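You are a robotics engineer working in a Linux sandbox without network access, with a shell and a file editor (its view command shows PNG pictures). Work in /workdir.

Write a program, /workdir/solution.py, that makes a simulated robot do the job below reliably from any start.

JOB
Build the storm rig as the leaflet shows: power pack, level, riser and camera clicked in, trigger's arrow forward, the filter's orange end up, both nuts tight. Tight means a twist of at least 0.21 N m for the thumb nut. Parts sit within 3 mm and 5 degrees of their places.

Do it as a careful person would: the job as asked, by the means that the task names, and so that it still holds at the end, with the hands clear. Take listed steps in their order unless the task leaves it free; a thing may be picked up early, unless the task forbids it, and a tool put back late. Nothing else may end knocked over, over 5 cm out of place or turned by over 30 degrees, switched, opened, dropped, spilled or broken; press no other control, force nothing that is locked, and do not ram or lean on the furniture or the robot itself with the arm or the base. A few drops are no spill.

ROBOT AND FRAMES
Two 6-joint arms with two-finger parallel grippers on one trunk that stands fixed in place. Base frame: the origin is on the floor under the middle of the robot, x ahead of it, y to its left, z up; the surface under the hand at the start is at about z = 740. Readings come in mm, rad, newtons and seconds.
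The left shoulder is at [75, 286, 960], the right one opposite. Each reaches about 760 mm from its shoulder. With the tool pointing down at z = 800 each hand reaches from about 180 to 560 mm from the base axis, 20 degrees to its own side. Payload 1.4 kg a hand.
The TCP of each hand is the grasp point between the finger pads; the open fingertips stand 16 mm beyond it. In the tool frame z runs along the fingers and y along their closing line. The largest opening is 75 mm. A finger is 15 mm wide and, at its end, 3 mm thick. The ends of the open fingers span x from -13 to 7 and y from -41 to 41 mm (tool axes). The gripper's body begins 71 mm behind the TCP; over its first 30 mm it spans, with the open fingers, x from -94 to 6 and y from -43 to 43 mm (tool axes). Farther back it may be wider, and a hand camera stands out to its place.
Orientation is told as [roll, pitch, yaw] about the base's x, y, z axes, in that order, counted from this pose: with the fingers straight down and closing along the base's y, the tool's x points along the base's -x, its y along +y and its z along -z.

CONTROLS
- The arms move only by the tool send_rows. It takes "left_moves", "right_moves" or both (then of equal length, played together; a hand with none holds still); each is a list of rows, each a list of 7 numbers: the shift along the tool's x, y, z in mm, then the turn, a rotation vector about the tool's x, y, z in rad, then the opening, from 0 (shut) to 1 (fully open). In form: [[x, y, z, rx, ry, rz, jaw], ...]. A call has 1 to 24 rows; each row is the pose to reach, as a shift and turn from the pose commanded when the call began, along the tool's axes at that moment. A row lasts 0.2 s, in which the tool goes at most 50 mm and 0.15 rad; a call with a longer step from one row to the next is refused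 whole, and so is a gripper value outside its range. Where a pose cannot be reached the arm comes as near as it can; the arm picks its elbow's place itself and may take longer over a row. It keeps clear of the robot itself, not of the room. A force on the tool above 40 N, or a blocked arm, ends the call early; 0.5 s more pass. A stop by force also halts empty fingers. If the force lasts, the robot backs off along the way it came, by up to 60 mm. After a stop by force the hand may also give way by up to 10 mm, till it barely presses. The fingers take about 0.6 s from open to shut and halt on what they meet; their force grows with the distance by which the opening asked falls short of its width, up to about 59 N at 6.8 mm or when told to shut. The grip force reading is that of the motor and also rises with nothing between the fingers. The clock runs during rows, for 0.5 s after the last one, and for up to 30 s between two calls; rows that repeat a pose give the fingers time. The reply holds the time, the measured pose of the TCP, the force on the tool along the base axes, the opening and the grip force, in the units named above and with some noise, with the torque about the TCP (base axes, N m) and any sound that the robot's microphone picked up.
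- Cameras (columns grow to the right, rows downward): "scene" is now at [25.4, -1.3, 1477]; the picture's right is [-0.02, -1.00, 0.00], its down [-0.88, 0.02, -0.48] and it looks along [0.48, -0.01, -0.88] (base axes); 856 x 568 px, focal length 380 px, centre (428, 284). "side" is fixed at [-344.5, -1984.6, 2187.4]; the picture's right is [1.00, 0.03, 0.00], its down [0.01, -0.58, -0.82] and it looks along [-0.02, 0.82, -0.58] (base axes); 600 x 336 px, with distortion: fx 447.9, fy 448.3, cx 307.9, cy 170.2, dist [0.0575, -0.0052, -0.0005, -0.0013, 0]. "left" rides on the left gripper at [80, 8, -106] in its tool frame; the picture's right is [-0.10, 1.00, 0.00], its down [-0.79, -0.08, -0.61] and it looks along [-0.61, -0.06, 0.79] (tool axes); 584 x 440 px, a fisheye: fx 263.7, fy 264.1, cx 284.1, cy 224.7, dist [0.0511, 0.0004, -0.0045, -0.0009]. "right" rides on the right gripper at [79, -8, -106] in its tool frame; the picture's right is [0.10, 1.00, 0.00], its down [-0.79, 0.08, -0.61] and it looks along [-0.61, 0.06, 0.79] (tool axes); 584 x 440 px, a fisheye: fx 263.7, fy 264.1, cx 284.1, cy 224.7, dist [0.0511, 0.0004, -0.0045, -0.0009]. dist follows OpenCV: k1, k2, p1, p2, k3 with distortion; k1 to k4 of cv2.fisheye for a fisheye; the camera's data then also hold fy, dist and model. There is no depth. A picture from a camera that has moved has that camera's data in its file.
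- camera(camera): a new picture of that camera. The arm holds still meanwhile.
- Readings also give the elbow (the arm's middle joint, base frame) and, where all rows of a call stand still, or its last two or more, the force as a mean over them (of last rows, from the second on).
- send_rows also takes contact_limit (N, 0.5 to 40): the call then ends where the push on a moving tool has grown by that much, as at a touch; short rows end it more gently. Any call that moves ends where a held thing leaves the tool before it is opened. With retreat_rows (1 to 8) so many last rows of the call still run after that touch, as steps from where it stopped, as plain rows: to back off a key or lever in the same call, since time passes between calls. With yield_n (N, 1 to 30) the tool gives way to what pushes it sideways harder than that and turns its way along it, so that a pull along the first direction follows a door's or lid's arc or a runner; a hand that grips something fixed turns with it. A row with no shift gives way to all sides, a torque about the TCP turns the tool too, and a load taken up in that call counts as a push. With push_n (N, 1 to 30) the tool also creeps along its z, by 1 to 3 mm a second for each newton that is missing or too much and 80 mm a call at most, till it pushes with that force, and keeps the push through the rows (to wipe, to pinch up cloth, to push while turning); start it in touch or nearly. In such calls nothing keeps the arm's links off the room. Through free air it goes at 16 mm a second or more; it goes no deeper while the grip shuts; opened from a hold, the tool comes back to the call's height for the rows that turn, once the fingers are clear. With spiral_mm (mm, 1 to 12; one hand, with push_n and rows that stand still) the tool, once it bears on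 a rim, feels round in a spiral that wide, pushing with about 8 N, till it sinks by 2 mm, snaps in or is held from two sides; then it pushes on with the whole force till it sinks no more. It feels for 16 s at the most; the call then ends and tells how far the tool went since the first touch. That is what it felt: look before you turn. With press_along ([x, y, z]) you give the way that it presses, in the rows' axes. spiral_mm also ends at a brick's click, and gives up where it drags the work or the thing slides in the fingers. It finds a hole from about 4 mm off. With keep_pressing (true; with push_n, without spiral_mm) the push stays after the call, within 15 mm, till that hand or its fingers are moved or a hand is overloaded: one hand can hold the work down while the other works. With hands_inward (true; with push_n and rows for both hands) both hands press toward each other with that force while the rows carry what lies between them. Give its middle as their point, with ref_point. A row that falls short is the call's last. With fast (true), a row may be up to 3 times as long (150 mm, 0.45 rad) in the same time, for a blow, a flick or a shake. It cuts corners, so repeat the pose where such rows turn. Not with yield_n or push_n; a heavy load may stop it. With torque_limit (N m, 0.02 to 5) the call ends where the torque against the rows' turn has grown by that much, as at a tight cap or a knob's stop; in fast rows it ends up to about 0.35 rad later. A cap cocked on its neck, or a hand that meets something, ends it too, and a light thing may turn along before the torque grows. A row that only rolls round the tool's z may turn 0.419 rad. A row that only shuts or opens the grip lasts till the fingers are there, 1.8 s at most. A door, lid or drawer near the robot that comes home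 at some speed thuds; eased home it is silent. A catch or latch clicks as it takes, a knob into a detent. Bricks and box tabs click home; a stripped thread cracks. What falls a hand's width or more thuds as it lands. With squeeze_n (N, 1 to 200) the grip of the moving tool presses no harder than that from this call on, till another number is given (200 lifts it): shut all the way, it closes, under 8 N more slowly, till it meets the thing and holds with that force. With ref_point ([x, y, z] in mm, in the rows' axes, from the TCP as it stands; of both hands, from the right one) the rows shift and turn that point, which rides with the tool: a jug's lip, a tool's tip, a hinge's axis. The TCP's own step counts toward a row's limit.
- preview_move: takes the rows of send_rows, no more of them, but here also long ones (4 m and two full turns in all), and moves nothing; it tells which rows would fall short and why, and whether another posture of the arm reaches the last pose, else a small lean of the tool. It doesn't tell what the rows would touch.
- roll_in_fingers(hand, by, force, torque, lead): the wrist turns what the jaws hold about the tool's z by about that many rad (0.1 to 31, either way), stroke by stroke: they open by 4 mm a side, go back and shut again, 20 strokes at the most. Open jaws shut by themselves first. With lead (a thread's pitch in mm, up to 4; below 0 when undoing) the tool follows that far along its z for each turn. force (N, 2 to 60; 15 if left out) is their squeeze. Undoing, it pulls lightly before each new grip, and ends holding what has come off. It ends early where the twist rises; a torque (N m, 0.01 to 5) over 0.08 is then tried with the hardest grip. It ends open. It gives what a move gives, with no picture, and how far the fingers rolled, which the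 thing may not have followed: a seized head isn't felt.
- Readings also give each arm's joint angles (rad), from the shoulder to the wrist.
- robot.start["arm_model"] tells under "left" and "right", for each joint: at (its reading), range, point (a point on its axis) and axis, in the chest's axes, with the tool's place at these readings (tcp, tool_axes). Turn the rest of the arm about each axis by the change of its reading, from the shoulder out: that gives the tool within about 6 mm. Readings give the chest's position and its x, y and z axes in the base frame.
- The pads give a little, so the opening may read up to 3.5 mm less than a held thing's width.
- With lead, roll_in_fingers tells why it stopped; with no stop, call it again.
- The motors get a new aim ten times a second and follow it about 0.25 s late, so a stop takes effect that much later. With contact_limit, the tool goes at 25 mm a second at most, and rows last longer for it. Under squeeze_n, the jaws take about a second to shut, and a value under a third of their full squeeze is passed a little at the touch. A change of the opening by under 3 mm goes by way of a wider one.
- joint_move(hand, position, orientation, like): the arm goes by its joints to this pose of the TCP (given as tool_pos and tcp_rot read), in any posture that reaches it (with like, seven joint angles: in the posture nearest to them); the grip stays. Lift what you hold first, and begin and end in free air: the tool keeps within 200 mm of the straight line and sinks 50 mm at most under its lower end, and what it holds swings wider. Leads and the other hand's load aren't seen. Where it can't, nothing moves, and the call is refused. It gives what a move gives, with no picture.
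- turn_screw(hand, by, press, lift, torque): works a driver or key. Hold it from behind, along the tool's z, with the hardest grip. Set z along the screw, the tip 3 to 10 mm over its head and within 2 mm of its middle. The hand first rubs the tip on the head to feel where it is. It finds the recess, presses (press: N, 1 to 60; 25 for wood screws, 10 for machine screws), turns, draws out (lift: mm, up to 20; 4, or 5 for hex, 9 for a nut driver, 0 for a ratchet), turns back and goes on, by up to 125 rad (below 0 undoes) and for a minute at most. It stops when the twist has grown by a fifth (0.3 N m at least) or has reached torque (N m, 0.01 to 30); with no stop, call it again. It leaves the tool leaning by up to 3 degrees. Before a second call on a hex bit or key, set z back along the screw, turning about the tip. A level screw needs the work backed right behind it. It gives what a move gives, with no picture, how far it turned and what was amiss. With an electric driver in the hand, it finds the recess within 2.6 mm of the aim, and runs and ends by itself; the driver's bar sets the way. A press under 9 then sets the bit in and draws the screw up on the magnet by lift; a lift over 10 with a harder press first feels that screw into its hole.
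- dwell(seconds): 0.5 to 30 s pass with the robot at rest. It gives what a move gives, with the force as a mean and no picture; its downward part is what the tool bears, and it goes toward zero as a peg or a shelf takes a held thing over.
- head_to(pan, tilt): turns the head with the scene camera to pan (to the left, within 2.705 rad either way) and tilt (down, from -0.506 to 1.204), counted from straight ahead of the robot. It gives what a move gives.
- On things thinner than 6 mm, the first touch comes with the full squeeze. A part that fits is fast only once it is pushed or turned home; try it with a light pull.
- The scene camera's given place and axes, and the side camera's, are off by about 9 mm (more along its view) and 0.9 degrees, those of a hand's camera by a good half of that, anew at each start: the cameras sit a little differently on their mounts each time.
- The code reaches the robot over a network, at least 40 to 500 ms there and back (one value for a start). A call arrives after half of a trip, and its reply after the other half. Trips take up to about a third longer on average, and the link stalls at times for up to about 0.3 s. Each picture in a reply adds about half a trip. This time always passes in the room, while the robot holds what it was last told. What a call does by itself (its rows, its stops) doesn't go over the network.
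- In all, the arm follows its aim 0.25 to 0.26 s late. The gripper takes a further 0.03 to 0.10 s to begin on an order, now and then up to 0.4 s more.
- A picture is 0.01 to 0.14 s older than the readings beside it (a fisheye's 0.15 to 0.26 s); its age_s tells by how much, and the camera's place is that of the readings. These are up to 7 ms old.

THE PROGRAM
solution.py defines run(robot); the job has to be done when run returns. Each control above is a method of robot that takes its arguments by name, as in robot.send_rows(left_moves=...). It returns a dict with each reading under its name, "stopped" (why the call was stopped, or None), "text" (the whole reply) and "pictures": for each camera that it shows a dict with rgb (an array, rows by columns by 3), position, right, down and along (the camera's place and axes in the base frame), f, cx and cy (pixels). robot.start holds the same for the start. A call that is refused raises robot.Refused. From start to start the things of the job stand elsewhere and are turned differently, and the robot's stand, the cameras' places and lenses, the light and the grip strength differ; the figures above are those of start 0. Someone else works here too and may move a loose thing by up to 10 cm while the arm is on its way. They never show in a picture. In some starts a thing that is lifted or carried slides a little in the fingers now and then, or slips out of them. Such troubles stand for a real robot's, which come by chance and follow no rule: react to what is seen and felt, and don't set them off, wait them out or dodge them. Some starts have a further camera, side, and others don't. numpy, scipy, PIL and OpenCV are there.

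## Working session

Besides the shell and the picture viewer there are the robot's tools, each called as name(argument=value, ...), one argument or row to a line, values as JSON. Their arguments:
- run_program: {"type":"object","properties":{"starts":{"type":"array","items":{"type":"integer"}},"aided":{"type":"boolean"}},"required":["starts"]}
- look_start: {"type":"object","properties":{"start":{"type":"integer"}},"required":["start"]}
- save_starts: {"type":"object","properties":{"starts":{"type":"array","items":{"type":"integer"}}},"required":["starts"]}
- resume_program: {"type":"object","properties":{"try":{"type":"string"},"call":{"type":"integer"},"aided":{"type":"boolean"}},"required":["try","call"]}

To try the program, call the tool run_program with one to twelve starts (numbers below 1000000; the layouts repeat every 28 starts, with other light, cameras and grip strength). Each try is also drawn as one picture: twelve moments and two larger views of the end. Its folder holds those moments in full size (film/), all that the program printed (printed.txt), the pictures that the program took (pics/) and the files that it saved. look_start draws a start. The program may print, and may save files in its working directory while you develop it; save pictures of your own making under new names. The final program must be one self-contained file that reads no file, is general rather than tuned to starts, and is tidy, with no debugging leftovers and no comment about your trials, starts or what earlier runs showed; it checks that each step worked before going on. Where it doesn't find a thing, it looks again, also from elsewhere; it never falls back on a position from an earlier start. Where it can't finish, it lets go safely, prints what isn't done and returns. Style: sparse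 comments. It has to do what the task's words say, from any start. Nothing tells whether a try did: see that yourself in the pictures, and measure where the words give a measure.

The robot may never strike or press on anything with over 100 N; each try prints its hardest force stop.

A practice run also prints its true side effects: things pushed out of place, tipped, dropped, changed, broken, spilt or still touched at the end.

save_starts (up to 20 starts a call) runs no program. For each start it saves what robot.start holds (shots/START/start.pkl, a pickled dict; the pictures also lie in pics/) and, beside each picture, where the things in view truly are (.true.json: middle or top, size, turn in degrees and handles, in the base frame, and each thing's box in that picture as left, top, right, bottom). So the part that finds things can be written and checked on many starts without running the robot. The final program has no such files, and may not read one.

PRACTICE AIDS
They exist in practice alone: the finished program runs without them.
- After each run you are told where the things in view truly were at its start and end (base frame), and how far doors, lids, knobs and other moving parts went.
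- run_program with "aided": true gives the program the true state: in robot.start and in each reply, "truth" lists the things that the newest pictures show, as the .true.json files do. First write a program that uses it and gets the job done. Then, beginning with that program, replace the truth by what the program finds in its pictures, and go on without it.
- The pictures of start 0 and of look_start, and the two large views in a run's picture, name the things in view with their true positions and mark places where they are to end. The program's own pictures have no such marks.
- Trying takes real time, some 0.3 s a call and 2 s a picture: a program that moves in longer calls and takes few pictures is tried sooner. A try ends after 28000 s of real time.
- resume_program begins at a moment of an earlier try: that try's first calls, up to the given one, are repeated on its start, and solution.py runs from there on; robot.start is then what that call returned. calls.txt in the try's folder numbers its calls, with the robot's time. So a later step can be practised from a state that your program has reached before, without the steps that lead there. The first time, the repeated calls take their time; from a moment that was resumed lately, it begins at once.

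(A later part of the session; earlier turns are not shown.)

```bash
cd /workdir && cat src/a_geo.py src/b_shape.py src/c_parts.py
```

```text
"""Builds the storm rig with two arms, guided by the head camera and the hand cameras.

Lengths are in mm, angles in rad, poses are 4x4 matrices.
"""
import itertools
import re
from collections import namedtuple
from dataclasses import dataclass, replace
from functools import lru_cache

import cv2
import numpy as np
from scipy.linalg import block_diag
from scipy.sparse.csgraph import dijkstra
from scipy.spatial.transform import Rotation

TABLE = 740.0
EX, EY, EZ = np.eye(3)
PI = np.pi


class Setback(Exception):
    """A step did not go as planned; the scene has to be looked at anew."""


# ---------------------------------------------------------------- geometry

def norm(v):
    return np.linalg.norm(v, axis=-1)


def unit(v):
    return v / (norm(v)[..., None] + 1e-12)


def pose(p=(0, 0, 0), R=np.eye(3)):
    T = np.zeros(np.broadcast_shapes(np.shape(p)[:-1], np.shape(R)[:-2]) + (4, 4))
    T[..., :3, :3], T[..., :3, 3], T[..., 3, 3] = R, p, 1
    return T


def spin(axis, angle):
    i, j = (axis + 1) % 3, (axis + 2) % 3
    T = np.tile(np.eye(4), np.shape(angle) + (1, 1))
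    T[..., i, i] = T[..., j, j] = np.cos(angle)
    T[..., j, i], T[..., i, j] = np.sin(angle), -np.sin(angle)
    return T


def inv(T):
    R = np.swapaxes(T[..., :3, :3], -1, -2)
    return pose(-(R @ T[..., :3, 3:])[..., 0], R)


def apply(T, X):
    X = np.asarray(X, float)
    return X @ np.swapaxes(T[..., :3, :3], -1, -2) + (T[..., :3, 3] if X.ndim == 1 else T[..., None, :3, 3])


def twist(v):
    v = np.asarray(v, float)
    return pose(v[..., :3], Rotation.from_rotvec(v[..., 3:].copy()).as_matrix())


def untwist(T):
    return np.concatenate([T[..., :3, 3], Rotation.from_matrix(T[..., :3, :3]).as_rotvec()], -1)


def adjoint(T):
    R = T[:3, :3]
    return np.block([[R, np.cross(T[:3, 3], R.T).T], [np.zeros((3, 3)), R]])


def raised(T, height):
    return pose(np.multiply.outer(height, EZ)) @ T


def standing(x, y, yaw, z=TABLE):
    return pose(np.stack(np.broadcast_arrays(x, y, z), -1)) @ spin(2, yaw)


def yaw_of(T):
    return np.arctan2(T[..., 1, 0] - T[..., 0, 1], T[..., 0, 0] + T[..., 1, 1])


def lean_of(T):
    return np.arccos(np.clip(T[..., 2, 2], -1, 1))


def wrap(a, period=2 * PI):
    return (a + period / 2) % period - period / 2


def gap(A, B):
    v = untwist(inv(A) @ B)
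    return norm(v[..., :3]), norm(v[..., 3:])


def line(A, B, steps):
    return A @ twist(np.outer(np.arange(1, steps + 1) / steps, untwist(inv(A) @ B)))


def grid(*axes):
    return np.stack(np.meshgrid(*axes, indexing='ij'), -1).reshape(-1, len(axes))


# ---------------------------------------------------------------- shapes

FACES = ((0, 3, 2, 1), (4, 5, 6, 7), (0, 1, 5, 4), (1, 2, 6, 5), (2, 3, 7, 6), (3, 0, 4, 7))


def prism(colour, low, high, fillet=0.0):
    return dict(colour=colour, corners=np.array([*low, *high], float), fillet=fillet)


def box(colour, x, y, z, fillet=0.0, top=None):
    """A span is (from, to), or one number for a width about zero. `top` tapers the box."""
    def ring(x, y, z):
        (x0, x1), (y0, y1) = [sorted(s) if isinstance(s, tuple) else (-s / 2, s / 2) for s in (x, y)]
        return [(x0, y0, z), (x1, y0, z), (x1, y1, z), (x0, y1, z)]
    return prism(colour, ring(x, y, z[0]), ring(*(top or (x, y)), z[1]), fillet)


def rod(colour, diameter, at, span, axis=2, fillet=0.0, bore=0.0):
    centre = np.insert(np.array(at, float), axis, 0)
    return dict(colour=colour, radius=diameter / 2, centre=centre, span=span, axis=axis, fillet=fillet, bore=bore / 2)


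def frame(colour, at, inside, outside, z):
    (x, y), (a, b), (c, d) = at, np.divide(inside, 2), np.divide(outside, 2)
    return [box(colour, (x - c, x - a), (y - d, y + d), z), box(colour, (x + a, x + c), (y - d, y + d), z),
            box(colour, (x - a, x + a), (y - d, y - b), z), box(colour, (x - a, x + a), (y + b, y + d), z)]


def prism_planes(corners):
    quads = corners[np.array(FACES)]
    normals = unit(np.cross(quads[:, 2] - quads[:, 0], quads[:, 3] - quads[:, 1]))
    return normals, (normals * quads.mean(1)).sum(1)


def prism_edges(solid, step):
    corners, r = solid['corners'], solid['fillet']
    normals, _ = prism_planes(corners)
    for f, g in itertools.combinations(range(6), 2):
        shared = sorted(set(FACES[f]) & set(FACES[g]))
        if len(shared) < 2:
            continue
        a, b = corners[shared]
        length = norm(b - a)
        if length > 2 * r + 2.5:
            s = np.arange(r + 1, length - r - 1, step)
            s += (length - r - 1 - s[-1]) / 2
            along, n1, n2 = (b - a) / length, normals[f], normals[g]
            P = a + s[:, None] * along - r * (n1 + n2) / (1 + n1 @ n2)
            yield P, along, n1, n2, r


def rod_edges(solid, step):
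    k, r, (lo, hi) = solid['axis'], solid['fillet'], solid['span']
    axis, u, v = np.roll(np.eye(3), -k, 0)
    for radius, out, r in ((solid['radius'], 1, r), (solid['bore'], -1, 0)):
        if radius:
            a = np.linspace(0, 2 * PI, max(12, int(6.3 * radius / step)), endpoint=False)[:, None]
            radial = np.cos(a) * u + np.sin(a) * v
            for end, s in ((lo, -1), (hi, 1)):
                P = solid['centre'] + (radius - r) * radial + (end - s * r) * axis
                yield P, np.cross(axis, radial), out * radial, s * axis, r
    s = np.arange(lo + 1 + solid['fillet'], hi - 1 - solid['fillet'], step)
    for side in (axis, -axis):
        yield solid['centre'] + s[:, None] * axis, side, np.zeros(3), np.zeros(3), solid['radius']


def block_of(solid):
    """A solid as an obstacle: its frame, half sizes, and the radius of its corners about that frame's z."""
    if 'corners' in solid:
        lo, hi = solid['corners'].min(0), solid['corners'].max(0)
        return pose((lo + hi) / 2), (hi - lo) / 2, 0.0
    axes, r, (lo, hi) = np.roll(np.eye(3), -solid['axis'] - 1, 0).T, solid['radius'], solid['span']
    return pose(solid['centre'] + axes[:, 2] * (lo + hi) / 2, axes), np.array([r, r, (hi - lo) / 2]), r


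class Shape:
    """A union of coloured prisms and rods, with sample points along its edges."""

    def __init__(self, solids, step=2.0):
        prisms = [s for s in solids if 'corners' in s]
        self.rods = [s for s in solids if 'radius' in s]
        self.solids = prisms + self.rods
        planes = [prism_planes(s['corners']) for s in prisms]
        self.normals = np.array([p[0] for p in planes]).reshape(-1, 6, 3)
        self.offsets = np.array([p[1] for p in planes]).reshape(-1, 6)
        self.colours = np.array([s['colour'] for s in self.solids], float)
        rows = []
        for s in self.solids:
            for P, *rest in (prism_edges if 'corners' in s else rod_edges)(s, step):
                rows.append(np.hstack([P, *(np.broadcast_to(c, P.shape) for c in rest[:3]), np.full((len(P), 1), rest[3])]))
        self.edges = np.vstack(rows)
        frames, self.halves, self.radii = (np.array(x) for x in zip(*map(block_of, self.solids)))
        self.to_blocks = inv(frames)
        self.skin = self.cover(frames)
        self.lo, self.hi = self.skin.min(0), self.skin.max(0)
        self.middle = (self.lo + self.hi) / 2
        self.reach = norm(self.hi - self.lo) / 2 + 1

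    def cover(self, frames, step=13):
        points = []
        for T, half, r in zip(frames, self.halves, self.radii):
            P = grid(*(np.linspace(-h, h, int(2 * h / step) + 2 + (r > 0)) for h in half))
            P = P[(np.abs(P) > half - 1e-6).any(1)]
            if r:
                P[:, :2] *= r / np.maximum(norm(P[:, :2]), r)[:, None]
            points.append(apply(T, P))
        points = np.vstack(points)
        points = points[self.distance(points) > -0.6]
        return points[np.unique(np.round(points / 5), axis=0, return_index=True)[1]]

    def distance(self, X):
        """Signed distance from points (n, 3) to the solids' bounding blocks."""
        d = np.abs(apply(self.to_blocks, X)) - self.halves[:, None]
        r = self.radii[:, None]
        a, b = d[..., 0] + r, d[..., 1] + r
        flat = np.hypot(np.maximum(a, 0), np.maximum(b, 0)) + np.minimum(np.maximum(a, b), 0) - r
        up = d[..., 2]
        return (np.hypot(np.maximum(flat, 0), np.maximum(up, 0)) + np.minimum(np.maximum(flat, up), 0)).min(0)

    def cast(self, eye, dirs, shrink=0.0):
        """Distance, solid and surface normal where each ray from `eye` first hits."""
        best, which, normal = np.full(len(dirs), np.inf), np.zeros(len(dirs), int), np.zeros((len(dirs), 3))
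        to_middle = self.middle - eye
        near = to_middle @ to_middle - np.maximum(dirs @ to_middle, 0) ** 2 < self.reach ** 2
        near |= norm(to_middle) < self.reach
        if not near.any():
            return best, which, normal
        D = dirs[near]
        rows = np.arange(len(D))
        hits, normals = [], []
        if len(self.normals):
            rate = (D @ self.normals.reshape(-1, 3).T).reshape(len(D), -1, 6)
            t = (self.offsets - shrink - self.normals @ eye) / np.where(np.abs(rate) < 1e-9, 1e-9, rate)
            enter = np.where(rate <= -1e-9, t, -np.inf)
            first, last = enter.max(2), np.where(rate > -1e-9, t, np.inf).min(2)
            first = np.where((first < last) & (first > 0), first, np.inf)
            s = first.argmin(1)
            hits.append((first[rows, s], s))
            normals.append(self.normals[s, enter[rows, s].argmax(1)])
        for i, s in enumerate(self.rods, len(self.normals)):
            t, n = self.cast_rod(s, eye, D, shrink)
            hits.append((t, np.full(len(D), i)))
            normals.append(n)
        hits = np.array(hits)
        k = hits[:, 0].argmin(0)
        best[near], which[near], normal[near] = hits[k, 0, rows], hits[k, 1, rows], np.array(normals)[k, rows]
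        return best, which, normal

    @staticmethod
    def cast_rod(s, eye, D, shrink):
        k = s['axis']
        flat = 1 - np.eye(3)[k]
        o, d = (eye - s['centre']) * flat, D * flat
        a, b = (d * d).sum(1) + 1e-12, d @ o

        def wall(radius):
            root = np.sqrt(np.maximum(b * b - a * (o @ o - radius ** 2), 0))
            return (-b - root) / a, (-b + root) / a
        rate = np.where(np.abs(D[:, k]) < 1e-9, 1e-9, D[:, k])
        caps = (np.array([s['span'][0] + shrink, s['span'][1] - shrink])[:, None] - eye[k]) / rate
        t0, t1 = wall(s['radius'] - shrink)
        first, last = np.maximum(t0, caps.min(0)), np.minimum(t1, caps.max(0))
        side = np.where(t0 > caps.min(0), 1.0, 0.0)
        if s['bore']:
            h0, h1 = wall(s['bore'] + shrink)
            inside = (first > h0) & (first < h1)
            first, side = np.where(inside, h1, first), np.where(inside, -1.0, side)
        normal = np.where(side[:, None] != 0, side[:, None] * unit(o + first[:, None] * d),
                          -np.sign(rate)[:, None] * np.eye(3)[k])
        return np.where((first < last) & (first > 0), first, np.inf), normal

    def outline(self, eye):
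        """The edge points as seen from `eye`: place, tangent, rounding, and whether each can show."""
        E = self.edges
        P, T, n1, n2, r = E[:, :3], E[:, 3:6], E[:, 6:9], E[:, 9:12], E[:, 12]
        view = unit(eye - P)
        f1, f2 = (n1 * view).sum(1), (n2 * view).sum(1)
        across = unit(np.cross(T, view))
        across *= np.where(((n1 + n2) * across).sum(1) < 0, -1, 1)[:, None]
        contour = f1 * f2 <= 0
        keep = contour | ((f1 > 0) & (r < 1.2))
        P = P + r[:, None] * np.where(contour[:, None], across, unit(n1 + n2))
        return P, T, np.where(n1.any(1), r, 0), keep


# ---------------------------------------------------------------- the kit

# Colours of level faces against the table's, and how bright upright faces are against level ones.
BLACK, SHINY_BLACK, HOLE = (0.26, 0.26, 0.26, 0.62), (0.3, 0.26, 0.18, 0.6), (0.13, 0.12, 0.12, 1)
GREY, SCREEN, SLATE = (0.5, 0.51, 0.53, 0.62), (0.5, 0.52, 0.52, 0.62), (0.55, 0.64, 0.7, 0.7)
SILVER, BRASSY, STEEL = (0.88, 0.87, 0.85, 0.77), (1.0, 0.9, 0.6, 0.7), (0.72, 0.71, 0.71, 1)
WHITE, PAPER, CLEAR = (1.1, 1.09, 1.05, 0.85), (1.25, 1.22, 1.18, 1), (0.85, 0.82, 0.78, 1)
YELLOW, ORANGE, AMBER = (1.13, 0.91, 0.3, 0.65), (1.25, 0.66, 0.34, 0.56), (0.66, 0.3, 0.14, 1)
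RED, DARK_RED, LIME = (1.0, 0.36, 0.33, 0.6), (0.29, 0.05, 0.04, 1), (1.1, 1.22, 0.48, 0.7)
GREEN, BLUE, MIRROR = (0.46, 0.82, 0.55, 0.6), (0.35, 0.54, 0.79, 0.61), (0.88, 0.88, 0.88, 0.93)
ALONG_Y, ALONG_X = (0, PI), (PI / 2, -PI / 2)
TILTS = np.radians([-25, -12, 0, 10, 20, 30, 38, 44, 50, 60, 70, 80])


@dataclass(eq=False)
class Grip:
    """The tool's pose in a part's frame. Only a fine grip serves to put the part into its seat."""
    T: np.ndarray
    width: float
    fine: bool
    cost: float


def grip(point, closings, width, cost=0.0, tilts=TILTS):
    """Ways to take a part with the fingertips at `point`. A cost of 3 or more means: for shifting it only."""
    closing, tilt = grid(closings, tilts).T
    T = pose(point) @ spin(2, closing) @ spin(0, PI) @ spin(2, PI) @ spin(1, -tilt) @ pose((0, 0, -8))
    return [Grip(t, width, cost < 3, cost + a * a * (1 if a > 0 else 3)) for t, a in zip(T, tilt)]


class Kind:
    """A sort of thing. Its grips are given but for its symmetry.

    turns: how many turns about z leave it the same (0: round); entry: where it begins to enter its seat;
    lift: how high it comes free; drop: how far over its seat the fingers have to leave it;
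    top: where fingertips can press it home; clicks: whether it has to click in.
    """

    def __init__(self, name, solids, turns=1, grips=(), entry=0.0, lift=10.0, drop=0.0, mass=0.05, top=None,
                 clicks=False):
        self.name, self.shape, self.grips, self.lift, self.drop, self.mass = name, Shape(solids), grips, lift, drop, mass
        self.top, self.clicks = top, clicks
        self.entry = entry * EZ if np.isscalar(entry) else np.array(entry, float)
        self.round, self.period = not turns, 2 * PI / (turns or 24)
        self.twins = spin(2, np.arange(turns or 24) * self.period)


def plate_solids():
    solids = [box(YELLOW, 250, 170, (4, 9)), rod(SHINY_BLACK, 26, (88, -64), (9, 16), bore=18.7)]
    for s in (-1, 1):
        solids += frame(SHINY_BLACK, (97 * s, -20), (17, 17), (23.6, 23.6), (9, 41))
        solids.append(rod(BRASSY, 8, (92 * s, 52), (9, 34.5), fillet=1.3))
    return (solids + frame(SHINY_BLACK, (0, 58), (73, 41), (77.4, 44.8), (9, 21.8))
            + frame(SHINY_BLACK, (0, -8), (37.4, 47.4), (44.8, 54.8), (9, 22.7)))


def camera_solids():
    return [box(BLACK, 123, (10, 51.5), (8.8, 62.4), 2), box(SILVER, 123, (10, 51.5), (62.4, 78), 1.5),
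            rod(BLACK, 58.8, (0, 42), (-50, 8), 1), rod(SILVER, 58.8, (0, 42), (8, 10), 1),
            box(BLACK, 70, (-52, -50), (8, 78)), box(BLACK, (-61.1, -37.9), (-5.7, 14), (11.7, 62.8), 5),
            rod(BLACK, 20, (39.9, 31.8), (78, 83.5)), rod(BLACK, 18, (-32, 33.7), (78, 83.5)),
            rod(RED, 8.8, (-51, 21.7), (78, 81)), box(SILVER, 38, (11, 50.5), (78, 90), top=(30, (18.8, 51.5))),
            box(SILVER, (6, 12), (22.8, 46.6), (90, 96.8)), box(SILVER, (-12, -6), (22.8, 46.6), (90, 96.8)),
            box(SCREEN, (-42.3, 35.2), (50.5, 51.8), (13.9, 58.3)), box(BLACK, 21.8, (48.5, 52), (70.1, 85.7)),
            box(BLACK, 36.5, (-9.7, 44), (0, 8))]


def holder_solids():
    solids = [box(GREY, 84, (3.6, 11.5), (77, 83)), box(PAPER, 24.2, (5, 10.2), (82, 83.1)),
              box(GREY, 82, (-11.4, 3.2), (0, 3.3))]
    for s in (-1, 1):
        solids.append(box(GREY, (38.4 * s, 42 * s), (-11.4, 11.5), (0, 82)))
        solids += [box(GREY, (x * s, 42 * s), y, (0, 82))
                   for x, y in ((31.1, (8.8, 11.5)), (32.1, (3.6, 6.2)), (32.1, (-5.6, 0.4)), (32.1, (-11.4, -8.6)))]
    return solids


ARROW = [[(-0.05, -15, z), (0.05, -15, z), (6.1, -4.9, z), (-6.1, -4.9, z)] for z in (29, 30.1)]
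POST_SOLIDS = [box(STEEL, 16, 16, (0, 186)), rod(SILVER, 8, (0, 0), (186, 204), fillet=1)]

PLATE = Kind('ground plate', plate_solids(), 1,
             grip((0, -8, 20), ALONG_X, 44.8, 3) + grip((0, -8, 20), ALONG_Y, 54.8, 3), lift=0, mass=1.1)
LEVEL = Kind('bubble level', [rod(MIRROR, 25, (0, 0), (7, 18.8), fillet=1), rod(MIRROR, 17.5, (0, 0), (0, 7)),
                              rod(LIME, 21, (0, 0), (18, 18.9))], 0,
             grip((0, 0, 19), [0], 25), entry=7, top=(0, 0, 19), clicks=True)
PACK = Kind('power pack', [box(BLACK, 70.6, 38.4, (1.5, 40), 2), box(BLACK, 71, 39, (0, 1.5)),
                           box(GREEN, 66.6, (-14.3, -8.2), (39, 40.1))], 2,
            grip((0, 0, 30), [0], 38.4) + grip((22, 0, 32), ALONG_Y, 38.4, 3) + grip((0, 0, 32), [PI / 2], 70.6, 4),
            entry=13, mass=0.2, top=(0, 0, 40), clicks=True)
WEIGHT = Kind('round weight', [rod(GREY, 50, (0, 0), (0, 16), fillet=1, bore=10.5),
                               rod(HOLE, 10.5, (0, 0), (0, 15))], 0,
              grip((0, 0, 11.5), [0], 50) + grip((-4, 0, 14), [0], 50, 3, TILTS[4:9]), entry=25.5, mass=0.25,
              top=(0, 0, 16))
RISER = Kind('camera riser', [box(BLUE, 36.3, 46.3, (0, 39.7)), box(BLUE, 48.1, 66, (39.7, 45)),
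                              *frame(BLUE, (0, 0), (38.1, 56.3), (48.1, 66), (45, 52)),
                              box(RED, (23, 28), 28, (40.4, 48.5), 0.8)], 1,
             grip((0, 0, 46), ALONG_Y, 66) + [g for s in (-1, 1) for g in grip((14 * s, 0, 47), ALONG_Y, 66, 3)
                                              + grip((0, 26 * s, 47), [-s * PI / 2], 48.1, 3)],
             entry=13.7, top=(0, 0, 45), clicks=True)
CAMERA = Kind('silver camera', camera_solids(), 1,
              grip((32, 30.7, 66), ALONG_Y, 41.5) + grip((40, 30.7, 64), ALONG_Y, 41.5, 0.5)
              + grip((0, -20, 44), ALONG_X, 58.8, 3) + grip((-28, 30.7, 73), ALONG_Y, 41.5, 3.5), entry=7,
              mass=0.5, top=(0, 30, 96.8), clicks=True)
TRIGGER = Kind('lightning trigger', [box(ORANGE, 34, (-19.7, 22.5), (6, 30), 2.5), prism(BLACK, *ARROW),
                                     rod(BLACK, 13, (0, 18), (-22.4, -19), 1), box(BLACK, 18, (-7.5, 10.5), (0, 2)),
                                     box(BLACK, 10, (-5, 8), (2, 6))], 1,
               grip((0, 1.4, 20), ALONG_X, 34) + grip((0, 0, 21), ALONG_Y, 45, 3), entry=(0, 22, 0))
HOLDER = Kind('filter holder', holder_solids(), 1,
              grip((0, 7.5, 82), ALONG_Y, 8) + [g for s in (-1, 1) for g in grip((38 * s, 0, 66), ALONG_Y, 23, 3)
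                                                + grip((36.6 * s, 0, 62), ALONG_X, 11, 3.5)], entry=77)
DARK_FILTER = Kind('square dark filter', [box(BLACK, 75, 2, (0, 75))], 2,
                   [g for x in (0, -20, 20) for g in grip((x, 0, 71), [0], 2, abs(x) / 20)], entry=79.7, lift=24,
                   drop=22)
TALL_FILTER = Kind('tall graduated filter',
                   [box(colour, 75, 2, z) for colour, z in
                    zip(np.linspace(CLEAR, AMBER, 6), itertools.pairwise((0, 42, 47, 52, 57, 63, 100)))], 2,
                   [g for x in (0, -20, 20) for g in grip((x, 0, 94), [0], 2, abs(x) / 20)], entry=79.7, lift=24)
POST = Kind('roof post', POST_SOLIDS, 4,
            [g for z in (172, 140, 110) for g in grip((0, 0, z), [0], 16, (172 - z) / 200)],
            entry=32, lift=34)
ROOF = Kind('rain roof', [box(SLATE, 230, 160, (0, 3)), box(BLACK, 69, 13.6, (3, 24), 1.5)]
            + [rod(SILVER, 8.5, (97 * s, 0), (2.5, 3.1)) for s in (-1, 1)], 2,
            grip((0, 0, 15), [0], 13.6) + grip((0, 0, 16), [PI / 2], 69, 2), entry=18)
NUT = Kind('thumb nut', [rod(RED, 30, (0, 0), (4.5, 14), fillet=0.7, bore=8.4), rod(RED, 16, (0, 0), (0, 4.5)),
                         rod(DARK_RED, 8.4, (0, 0), (4.5, 13.7))], 0,
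           grip((0, 0, 11), [0], 30, 0, [0]) + grip((0, 0, 11.5), [0], 30, 3), entry=15)
FILTER_STAND = Kind('filter stand', [box(WHITE, 111, 64, (0, 5))]
                    + [box(WHITE, 82.8, (17 * s, 24 * s), (5, 21)) for s in (-1, 1)], 2)
POST_STAND = Kind('post stand', [box(WHITE, 115, 37, (0, 5))]
                  + [box(WHITE, (22.6 * s, 47.4 * s), 24.8, (5, 30)) for s in (-1, 1)], 2)
LEAFLET = Kind('leaflet', [prism(PAPER, *[[(x, y + d, z) for x, d in ((-210, 0), (210, 0), (210, 3), (-210, 3))]
                                          for y, z in ((0, 0), (148, 257))])])
SHELF = Shape([box(GREY, (-200, 159), 860, (793, 856))], 50)

# The leaflet's order: part, the step that it sits on (None: the plate), and its place there.
STEPS = [(LEVEL, None, (88, -64, 9)), (PACK, None, (0, 58, 9)),
         (WEIGHT, None, (-92, 52, 9)), (WEIGHT, None, (92, 52, 9)),
         (RISER, None, (0, -8, 9)), (CAMERA, 4, (0, -17.2, 45)), (TRIGGER, 5, (0, 32.5, 92)),
         (HOLDER, 5, (0, -58.4, 1)), (DARK_FILTER, 7, (0, 1.9, 3.3)), (TALL_FILTER, 7, (0, -7.1, 3.3)),
         (POST, None, (97, -20, 9)), (POST, None, (-97, -20, 9)), (ROOF, None, (0, -20, 195)),
         (NUT, 12, (97, 0, 3)), (NUT, 12, (-97, 0, 3))]
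```

```bash
cd /workdir && cat src/d_view.py src/e_arm.py
```

```text
# ---------------------------------------------------------------- pictures

def told_pose(picture):
    axes = np.array([picture[k] for k in ('right', 'down', 'along')]).T
    return pose(picture['position'], Rotation.from_matrix(axes).as_matrix())


def tone(rgb):
    """Colours in units of how much a surface's look may vary."""
    t = np.log(np.maximum(rgb, 0) + 0.2) @ np.float32([[0.9, 5, 0], [0.9, -5, -5], [0.9, 0, 5]])
    t[..., 1:] /= np.sqrt(1 + norm(t[..., 1:]) / 1.5)[..., None]
    return t.astype(np.float32)


def likeness(a, b):
    return np.exp(-0.5 * ((a - b) ** 2).sum(-1))


class View:
    """One picture, with its colours scaled so that the table is a neutral 1."""

    def __init__(self, picture, camera):
        self.camera = camera
        self.f = np.array([picture['f'], picture.get('fy', picture['f'])])
        self.c = np.array([picture['cx'], picture['cy']])
        self.fisheye = np.array(picture['dist']) if picture.get('model') == 'fisheye' else None
        self.raw = np.asarray(picture['rgb'], np.float32)
        self.size = np.array(self.raw.shape[1::-1])
        self.blocked = np.zeros(self.raw.shape[:2], np.uint8)
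        self.rgb = self.tones = None

    def balance(self, spots, white):
        """Divides by the table's colour at `spots`, which mostly show it. `white` serves if they are too few."""
        light = 1.0
        if len(spots) > 40:
            logs = np.log(self.sample(spots, cv2.blur(self.raw, (3, 3))) + 1)
            feature = np.c_[logs.mean(1) * 0.25, logs[:, 0] - logs[:, 1], logs[:, 2] - logs[:, 1]]
            crowd = (norm(feature[:, None] - feature) < 0.04).sum(1) * np.exp(2 * logs.min(1))
            like = norm(feature - feature[crowd.argmax()]) < 0.06
            white = np.exp(np.median(logs[like], 0))

            def terms(uv):
                x, y = ((uv - self.c) / 300).T
                return np.stack([1 + 0 * x, x, y, x * x, x * y, y * y], 1)
            A, b = terms(spots[like]), (logs[like] - np.log(white)).mean(1)
            w = np.ones(len(b))
            for _ in range(4):
                k = np.linalg.solve(A.T @ (A * w[:, None]) + np.eye(6), A.T @ (w * b))
                w = 1 / (1 + ((b - A @ k) / 0.03) ** 2)
            coarse = terms(grid(*(np.linspace(0, n, 16) for n in self.size))) @ k
            coarse = np.clip(coarse, (A @ k).min(), (A @ k).max()).reshape(16, 16).T
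            light = cv2.resize(np.exp(coarse), tuple(self.size))[..., None]
        self.rgb = (self.raw / white / light).astype(np.float32)
        self.tones = tone(cv2.GaussianBlur(self.rgb, (0, 0), 0.6))
        return white

    def block(self, X, radii):
        X = apply(inv(self.camera.T), X)
        for uv, x, r in zip(self.project(X), X, radii):
            if x[2] > r:
                cv2.circle(self.blocked, tuple(uv.astype(int).tolist()), int(r * self.f[0] / x[2]) + 3, 1, -1)

    def project(self, X):
        if self.fisheye is None:
            return self.c + self.f * X[..., :2] / np.maximum(X[..., 2:], 1)
        r = np.hypot(X[..., 0], X[..., 1]) + 1e-9
        t = np.minimum(np.arctan2(r, X[..., 2]), 1.5)
        return self.c + self.f * X[..., :2] * (t * np.polyval([*self.fisheye[::-1], 1], t * t) / r)[..., None]

    def rays(self, uv):
        m = (np.asarray(uv, float) - self.c) / self.f
        if self.fisheye is None:
            return unit(np.concatenate([m, np.ones_like(m[..., :1])], -1))
        r = t = norm(m)[..., None] + 1e-9
        for _ in range(5):
            t = r / np.polyval([*self.fisheye[::-1], 1], t * t)
        return np.concatenate([m / r * np.sin(t), np.cos(t)], -1)

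    def pixel(self, X):
        return self.project(apply(inv(self.camera.T), X))

    def sample(self, uv, image):
        flat = np.asarray(uv, np.float32).reshape(-1, 2)
        if not len(flat):
            return np.zeros(np.shape(uv)[:-1] + image.shape[2:])
        spots = np.resize(flat, (-(-len(flat) // 512), 512, 2))
        out = cv2.remap(image, spots, None, cv2.INTER_LINEAR, borderMode=cv2.BORDER_REPLICATE)
        return out.reshape(-1, *image.shape[2:])[:len(flat)].reshape(np.shape(uv)[:-1] + image.shape[2:])

    def shows(self, uv, margin=3):
        inside = ((uv > margin) & (uv < self.size - 1 - margin)).all(-1)
        if self.fisheye is not None:
            inside &= norm(uv - self.c) < 296 - margin
        return inside & (self.sample(uv, self.blocked) == 0)


def first_hits(scene, dirs, shrink=0.0, up=EZ):
    """Casts rays from the camera into a list of (shape, pose in the camera's frame)."""
    best, owner = np.full(len(dirs), np.inf), np.full(len(dirs), -1)
    colour, normal = np.tile([0.92, 0.92, 0.92, 1], (len(dirs), 1)), np.zeros((len(dirs), 3))
    for i, (shape, M) in enumerate(scene):
        t, which, n = shape.cast(-M[:3, 3] @ M[:3, :3], dirs @ M[:3, :3], shrink)
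        m = t < best
        best[m], owner[m], colour[m], normal[m] = t[m], i, shape.colours[which[m]], n[m] @ M[:3, :3].T
    shade = colour[:, 3] + (1 - colour[:, 3]) * np.maximum(normal @ up, 0)
    return best, owner, colour[:, :3] * shade[:, None], normal


def thinned(index, most):
    return index[np.unique(np.linspace(0, len(index) - 1, min(most, len(index))).astype(int))]


class Match:
    """Compares parts, a list of (shape, pose in the subject's frame), with a picture.

    M stands for the subject's pose in the camera's frame; `others` may hide it.
    """

    def __init__(self, view, parts, others):
        self.view, self.parts, self.others, self.up = view, parts, others, view.camera.T[2, :3]
        self.skin = np.vstack([apply(L, shape.skin) for shape, L in parts])
        self.middle = (self.skin.min(0) + self.skin.max(0)) / 2
        self.reach = norm(self.skin - self.middle).max()

    def size(self, M):
        return self.view.f[0] * self.reach / max(norm(apply(M, self.middle)), self.reach)

    def nearby(self, M, extra=0.0):
        def cone(X, reach):
            return unit(X), np.arcsin(reach / norm(X)) if reach < norm(X) else PI
        axis, width = cone(apply(M, self.middle), self.reach)
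        cones = [cone(apply(N, shape.middle), shape.reach) for shape, N in self.others]
        return [other for other, (a, w) in zip(self.others, cones) if np.arccos(min(a @ axis, 1)) < width + w + extra]

    def edges(self, M, others, most):
        """The edge points that the picture should show, with the colours to either side."""
        view, own = self.view, [(shape, M @ L) for shape, L in self.parts]
        rows = []
        for (shape, L), (_, N) in zip(self.parts, own):
            P, T, fillet, keep = shape.outline(inv(N)[:3, 3])
            rows.append(np.c_[apply(L, P), T @ L[:3, :3].T, fillet][keep])
        rows = np.vstack(rows)
        P, fillet, X = rows[:, :3], rows[:, 6], apply(M, rows[:, :3])
        uv = view.project(X)
        along = view.project(X + rows[:, 3:6] @ M[:3, :3].T) - uv
        index = thinned(np.flatnonzero(view.shows(uv) & (X[:, 2] > 5) & (norm(along) > 0.12)), 3 * most)
        scene = own + others
        index = thinned(index[first_hits(scene, unit(X[index]), 0.3)[0] > norm(X[index]) - 0.5 - 1.5 * fillet[index]], most)
        uv, normal = uv[index], unit(along[index]) @ [[0, 1], [-1, 0]]
        aside = normal * (1.2 + 0.45 * fillet[index] * view.f[0] / norm(X[index]))[:, None]
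        sides = first_hits(scene, view.rays(np.vstack([uv - aside, uv + aside])), up=self.up)
        (t0, t1), (o0, o1), (c0, c1), (n0, n1) = (np.split(x, 2) for x in sides)
        strong = norm(c1 - c0) > 0.2
        crease = ((n0 * n1).sum(1) < 0.8) | (o0 != o1) | (np.abs(np.minimum(t0, 1e4) - np.minimum(t1, 1e4)) > 8)
        real = (strong | crease) & ((o0 >= 0) & (o0 < len(own)) | (o1 >= 0) & (o1 < len(own)))
        return Edges(view, P[index][real], uv[real], normal[real], (c1 - c0)[real])

    def face(self, M, others, most):
        """Pixels that the parts should cover, their colours, and which of them nothing else hides."""
        view, own = self.view, [(shape, M @ L) for shape, L in self.parts]
        uv = np.clip(view.project(apply(M, self.skin)), -100, view.size + 100)
        lo, hi = uv.min(0) - 1, uv.max(0) + 1
        step = max(1.0, np.sqrt(np.prod(hi - lo) / (3 * most)))
        uv = grid(*(np.arange(a + step / 2, b, step) for a, b in zip(lo, hi)))
        depth, owner, colour, _ = first_hits(own, view.rays(uv), up=self.up)
        index = thinned(np.flatnonzero(owner >= 0), most)
        free = view.shows(uv[index]) & (first_hits(others, view.rays(uv[index]))[0] > depth[index])
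        return uv[index], tone(colour[index]), free

    def colours(self, M):
        """The share of the parts that is in sight, and how well its colours agree."""
        uv, tones, free = self.face(M, self.nearby(M), 400)
        if free.sum() < 5:
            return 0.0, 0.0
        return free.mean(), likeness(self.view.sample(uv[free], self.view.tones), tones[free]).mean()

    def pixel_rates(self, M):
        moved = self.view.project(apply(M @ twist(np.vstack([np.zeros(6), 1e-4 * np.eye(6)])), self.middle))
        return moved[0], (moved[1:] - moved[0]).T / 1e-4

    def search(self, M, spread, turns):
        """Shifts and turns the parts' look across the picture. Gives (score, pose) for each turn."""
        view, size = self.view, self.size(M)
        centre, J = self.pixel_rates(M)
        C = J @ spread @ J.T + np.eye(2)
        span = np.minimum(3 * np.sqrt(np.diag(C)), 110)
        step = max(np.clip(size / 22, 1, 3.5), np.sqrt(span.prod() / 350))
        shifts = grid(*(np.arange(-(s // step), s // step + 1) * step for s in span))
        far = ((shifts @ np.linalg.inv(C)) * shifts).sum(1)
        shifts, far = shifts[far < 9.5][:, None], far[far < 9.5]
        soft = cv2.GaussianBlur(view.rgb, (0, 0), 0.5 * step)
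        hiders = self.hiders(M, centre, span + 1.3 * size)
        found = []
        for turn in turns:
            N = M @ pose(self.middle) @ spin(2, turn) @ pose(-self.middle)
            edges, (uv, tones, _) = self.edges(N, [], 110), self.face(N, [], 90)
            if len(edges.uv) < 6 or len(uv) < 4:
                continue
            at, across = edges.uv + shifts, (0.7 + 0.8 * step) * edges.normal
            response = np.minimum(edges.response(view.sample(at + across, soft) - view.sample(at - across, soft)), 1)
            score = 1 - 0.012 * far
            for value, where, weight in ((response, at, edges.trust),
                                         (likeness(view.sample(uv + shifts, view.tones), tones), uv + shifts, np.ones(len(uv)))):
                score = score * ((value + (0.4 - value) * view.sample(where, hiders)) @ weight) / weight.sum()
            found.append((score.max(), self.steer(N, spread, centre + shifts[score.argmax(), 0])))
        return found

    def hiders(self, M, centre, span):
        """1 at the pixels about `centre` where something lies before the parts."""
        view = self.view
        mask = np.ones(view.blocked.shape, np.float32)
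        lo, hi = np.maximum(centre - span, 1).astype(int), np.minimum(centre + span, view.size - 1).astype(int)
        if (hi > lo + 1).all():
            counts = np.minimum(hi - lo, 70)
            uv = grid(*(np.linspace(a, b, n) for a, b, n in zip(lo, hi - 1, counts)))
            depth = first_hits(self.nearby(M, span.max() / view.f[0]), view.rays(uv))[0]
            hidden = (depth < norm(apply(M, self.middle)) + 0.3 * self.reach) | ~view.shows(uv, 1)
            mask[lo[1]:hi[1], lo[0]:hi[0]] = cv2.resize(np.float32(hidden.reshape(counts).T), tuple(hi - lo))
        return mask

    def steer(self, M, spread, target):
        for _ in range(3):
            centre, J = self.pixel_rates(M)
            M = M @ twist(spread @ J.T @ np.linalg.solve(J @ spread @ J.T + 0.1 * np.eye(2), target - centre))
        return M

    def refine(self, M, prior, spread, reaches):
        """Fits the pose to the picture's edges. Gives it, the share of the edges found, and what they tell (6x6)."""
        stiff, others = np.linalg.inv(spread), self.nearby(M, 0.05)
        for reach in reaches:
            edges = self.edges(M, others, 450)
            if len(edges.uv) < 10:
                return M, 0.0, np.zeros((6, 6))
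            offset, quality = edges.offsets(reach)
            length = edges.trust.sum() * min(1.0, 6 * self.size(M) / len(offset))
            weight = quality * edges.trust * min(length, 60) / edges.trust.sum() / 0.45 ** 2
            for width in np.linspace(reach, max(0.3 * reach, 0.6), 4):
                J, moved = edges.rates(M)
                miss = offset - moved
                w = weight / (1 + (miss / width) ** 2) ** 2
                info = J.T @ (J * w[:, None])
                M = M @ twist(np.linalg.solve(info + stiff, J.T @ (w * miss) + stiff @ untwist(inv(M) @ prior)))
        return M, np.average((quality > 0.3) & (np.abs(miss) < 1.2), weights=edges.trust ** 2), info


class Edges:
    def __init__(self, view, P, uv, normal, change):
        self.view, self.P, self.uv, self.normal, self.change = view, P, uv, normal, change
        self.strong = norm(change) > 0.2
        self.trust = np.where(self.strong, 1.0, 0.2)

    def response(self, step):
        """How well the colour steps (..., edge, 3) match the expected ones; 1 is well."""
        signed = np.einsum('...ij,ij->...i', step, unit(self.change) / (0.1 + 0.3 * norm(self.change))[:, None])
        return np.where(self.strong, np.maximum(signed, 0), norm(step) / 0.25)

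    def offsets(self, reach):
        """Distance along each normal to the best matching step in the picture, and its quality."""
        s = np.arange(-reach - 1.5, reach + 1.6, 0.5)
        across, side = self.uv + s[:, None, None] * self.normal, self.normal @ [[0, 1], [-1, 0]]
        profile = sum(self.view.sample(across + k * side, self.view.rgb) for k in (-1, 0, 1)) / 3
        response = self.response(profile[4:] - profile[:-4])
        a, b, c, s = response[:-2], response[1:-1], response[2:], s[3:-3]
        merit = np.where((b >= a) & (b > c), np.minimum(b, 1.2) + 0.1 * b, 0) * np.exp(-(s[:, None] / reach) ** 2)
        k, n = merit.argmax(0), np.arange(len(side))
        a, b, c = a[k, n], b[k, n], c[k, n]
        offset = s[k] + 0.25 * np.clip((a - c) / np.minimum(a - 2 * b + c, -1e-6), -1, 1)
        return offset, np.where(merit[k, n] > 0, np.clip((b - 0.2) / 0.6, 0, 1), 0)

    def rates(self, M):
        X = apply(M, self.P)
        uv = self.view.project(X)
        grad = ((self.view.project(X + 0.1 * M[:3, :3].T[:, None]) - uv) * self.normal).sum(-1).T * 10
        return np.hstack([grad, np.cross(self.P, grad)]), ((uv - self.uv) * self.normal).sum(1)


# ---------------------------------------------------------------- arm model

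LIMITS = np.array([[-2.583, 3.019], [-1.536, 2.059], [0.45, 3.054], [-1.536, 1.536], [0.15, 2.99], [-2.059, 2.059]])
UPPER_ARM, FOREARM, ELBOW_BEND, WRIST = 264.0, np.hypot(60, 245), np.arctan2(60, 245), 74.0
FLANGE = pose((44, 0, 166.4))
TOOL_DOWN = pose(R=np.diag([-1.0, 1, -1]))
FULL_OPENING = 75.0
# Sections of a finger: z, back x, front x, thickness.
FINGER = np.array([(16, -5.3, 4.5, 2.9), (2, -17.8, 4.7, 5.2), (-14, -28.2, 5.6, 7.8), (-34, -41.1, 5.0, 16.9),
                   (-52, -57.1, 5.4, 23.9), (-62, -95, 7, 25), (-76, -95, 7, 25)])


def link_frames(side, q):
    """Frames of the upper arm, forearm, wrist and tool for joint angles (..., 6)."""
    q = np.moveaxis(q, -1, 0)
    upper = pose((60, -300 * side, 960)) @ spin(2, side * q[0]) @ pose((20, 0, 0)) @ spin(1, q[1])
    fore = upper @ pose((0, 0, UPPER_ARM)) @ spin(1, q[2])
    wrist = fore @ pose((-60, 0, 245)) @ spin(1, q[3]) @ pose((0, 0, WRIST))
    tool = wrist @ spin(0, side * q[4]) @ spin(1, q[5]) @ spin(0, -side * PI / 2) @ FLANGE
    return upper, fore, wrist, tool


def joint_angles(side, T):
    hand = T @ inv(FLANGE) @ spin(0, side * PI / 2)
    x, y, z = np.moveaxis(hand[..., :3, 3] - (60, -300 * side, 960), -1, 0)
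    heading = np.arctan2(y, x)
    M = spin(2, -heading) @ hand
    pitch = np.arctan2(side * M[..., 0, 1], side * M[..., 2, 1]) % (2 * PI)
    r, z = np.hypot(x, y) - 20 - WRIST * np.sin(pitch), z - WRIST * np.cos(pitch)
    elbow = np.arccos(np.clip((r * r + z * z - UPPER_ARM ** 2 - FOREARM ** 2) / (2 * UPPER_ARM * FOREARM), -1, 1))
    shoulder = np.arctan2(r, z) - np.arctan2(FOREARM * np.sin(elbow), UPPER_ARM + FOREARM * np.cos(elbow))
    return np.stack([side * heading, shoulder, elbow + ELBOW_BEND, pitch - shoulder - elbow - ELBOW_BEND,
                     np.arccos(np.clip(M[..., 1, 1], -1, 1)), np.arctan2(side * M[..., 1, 0], -side * M[..., 1, 2])], -1)


def joint_room(q):
    return np.minimum(q - LIMITS[:, 0], LIMITS[:, 1] - q).min(-1)


def levers(q):
    """How far the hand's weight acts from each joint, in units of 300 mm."""
    pitch = q[..., 1:4].sum(-1)
    wrist = (WRIST + 76 * np.sin(q[..., 4])) * np.sin(pitch)
    elbow = wrist + FOREARM * np.sin(q[..., 1] + q[..., 2] - ELBOW_BEND)
    roll = -76 * np.cos(q[..., 4]) * np.cos(pitch)
    return np.stack([0 * roll, elbow + UPPER_ARM * np.sin(q[..., 1]), elbow, wrist, roll, 0 * roll], -1) / 300


class Kinematics:
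    """The true pose of a tool for its joint readings."""
    OFFSET, SAG, BASE, TIP, SLACK, LOAD = (slice(k, k + 6) for k in range(0, 36, 6))
    MEAN = np.r_[np.zeros(6), 0, 0, 0.02, 0.03, 0.01, 0, np.zeros(6), 2.4, 0, -2.9, np.zeros(15)]
    SPREAD = np.r_[0.01, 0.01, 0.015, 0.035, 0.03, 0.04, 0, 0.01, 0.01, 0.015, 0.02, 0,
                   9, 4, 4, 0.008, 0.008, 0.003, 2, 1.5, 2, 0.005, 0.005, 0.005, np.full(6, 0.002), np.zeros(6)]

    def __init__(self, side, values):
        self.side, self.values = side, values
        root = pose((60, -300 * side, 960))
        self.base, self.tip = root @ twist(values[..., self.BASE]) @ inv(root), twist(values[..., self.TIP])

    def bend(self, q):
        v = self.values
        return v[..., self.OFFSET] + v[..., self.SLACK] + (v[..., self.SAG] + v[..., self.LOAD]) * levers(q)

    def frames(self, q):
        *links, tool = (self.base @ T for T in link_frames(self.side, q + self.bend(q)))
        return *links, tool @ self.tip

    def joints(self, T):
        true = joint_angles(self.side, inv(self.base) @ T @ inv(self.tip))
        return true - self.bend(true - self.bend(true - self.bend(true)))


def finger_shape(side, sections):
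    rings = [[(b, 0, z), (f, 0, z), (f, side * t, z), (b, side * 0.6 * t, z)][::side] for z, b, f, t in sections]
    return Shape([prism(BLACK, low, high) for high, low in zip(rings, rings[1:])])


FINGER_TIPS = {side: finger_shape(side, FINGER[:5]) for side in (-1, 1)}
FINGER_ROOTS = {side: finger_shape(side, np.array([(-49, -58, 8, 25), (-76, -95, 10, 28)])) for side in (-1, 1)}
GRIPPER_BODY = Shape([box(BLACK, (-95, 10), 92, (-125, -62))], 20)


def fingers(shapes, opening):
    return [(shape, pose((0, side * opening / 2, 0))) for side, shape in shapes.items()]


def finger_balls():
    balls = []
    for z in (14.5, 9, 2, -6, -15, -26, -39, -53, -68):
        back, front, thick = (np.interp(-z, -FINGER[:, 0], FINGER[:, k]) for k in (1, 2, 3))
        r, back = thick / 2, back - 3
        balls += [(x, r, z, r) for x in np.linspace(back + r, front + 1 - r, int((front - back) / (7 + r)) + 2)]
    return np.array(balls)


FINGER_BALLS = finger_balls()
# Balls (x, y, z, radius) that fill each link, in the link's frame.
HAND_BALLS = np.array([(x, y, -82, 16) for x in (-80, -55, -30, -7) for y in (-31, 0, 31)]
                      + [(-44, 0, z, 33) for z in (-105, -135, -166)]
                      + [(-82, 0, -108, 18), (5, 0, -120, 16), (30, 0, -120, 16), (55, 0, -120, 18), (88, 0, -118, 26)])
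WRIST_BALLS = np.array([(-72, 0, 0, 42), (-35, 0, -25, 35), (0, 0, -74, 45)])
FOREARM_BALLS = np.array([(0, 0, 0, 55), (-50, 0, 10, 58), (-50, 0, 55, 55), (-55, 0, 100, 50), (-60, 0, 145, 46),
                          (-60, 0, 190, 44)])
UPPER_BALLS = np.array([(0, 0, z, 45) for z in range(-90, 220, 50)])


def hand_balls(opening):
    finger = FINGER_BALLS + (0, opening / 2, 0, 0)
    return np.vstack([finger, finger * (1, -1, 1, 1), HAND_BALLS])


def segment_distance(X, a, b):
    """From points (n, m, 3) to the segments from a to b, each (3) or (n, 3)."""
    a, d = np.asarray(a, float)[..., None, :], (np.asarray(b, float) - a)[..., None, :]
    s = np.clip(((X - a) * d).sum(-1) / (d * d).sum(-1), 0, 1)
    return norm(X - a - s[..., None] * d)
```

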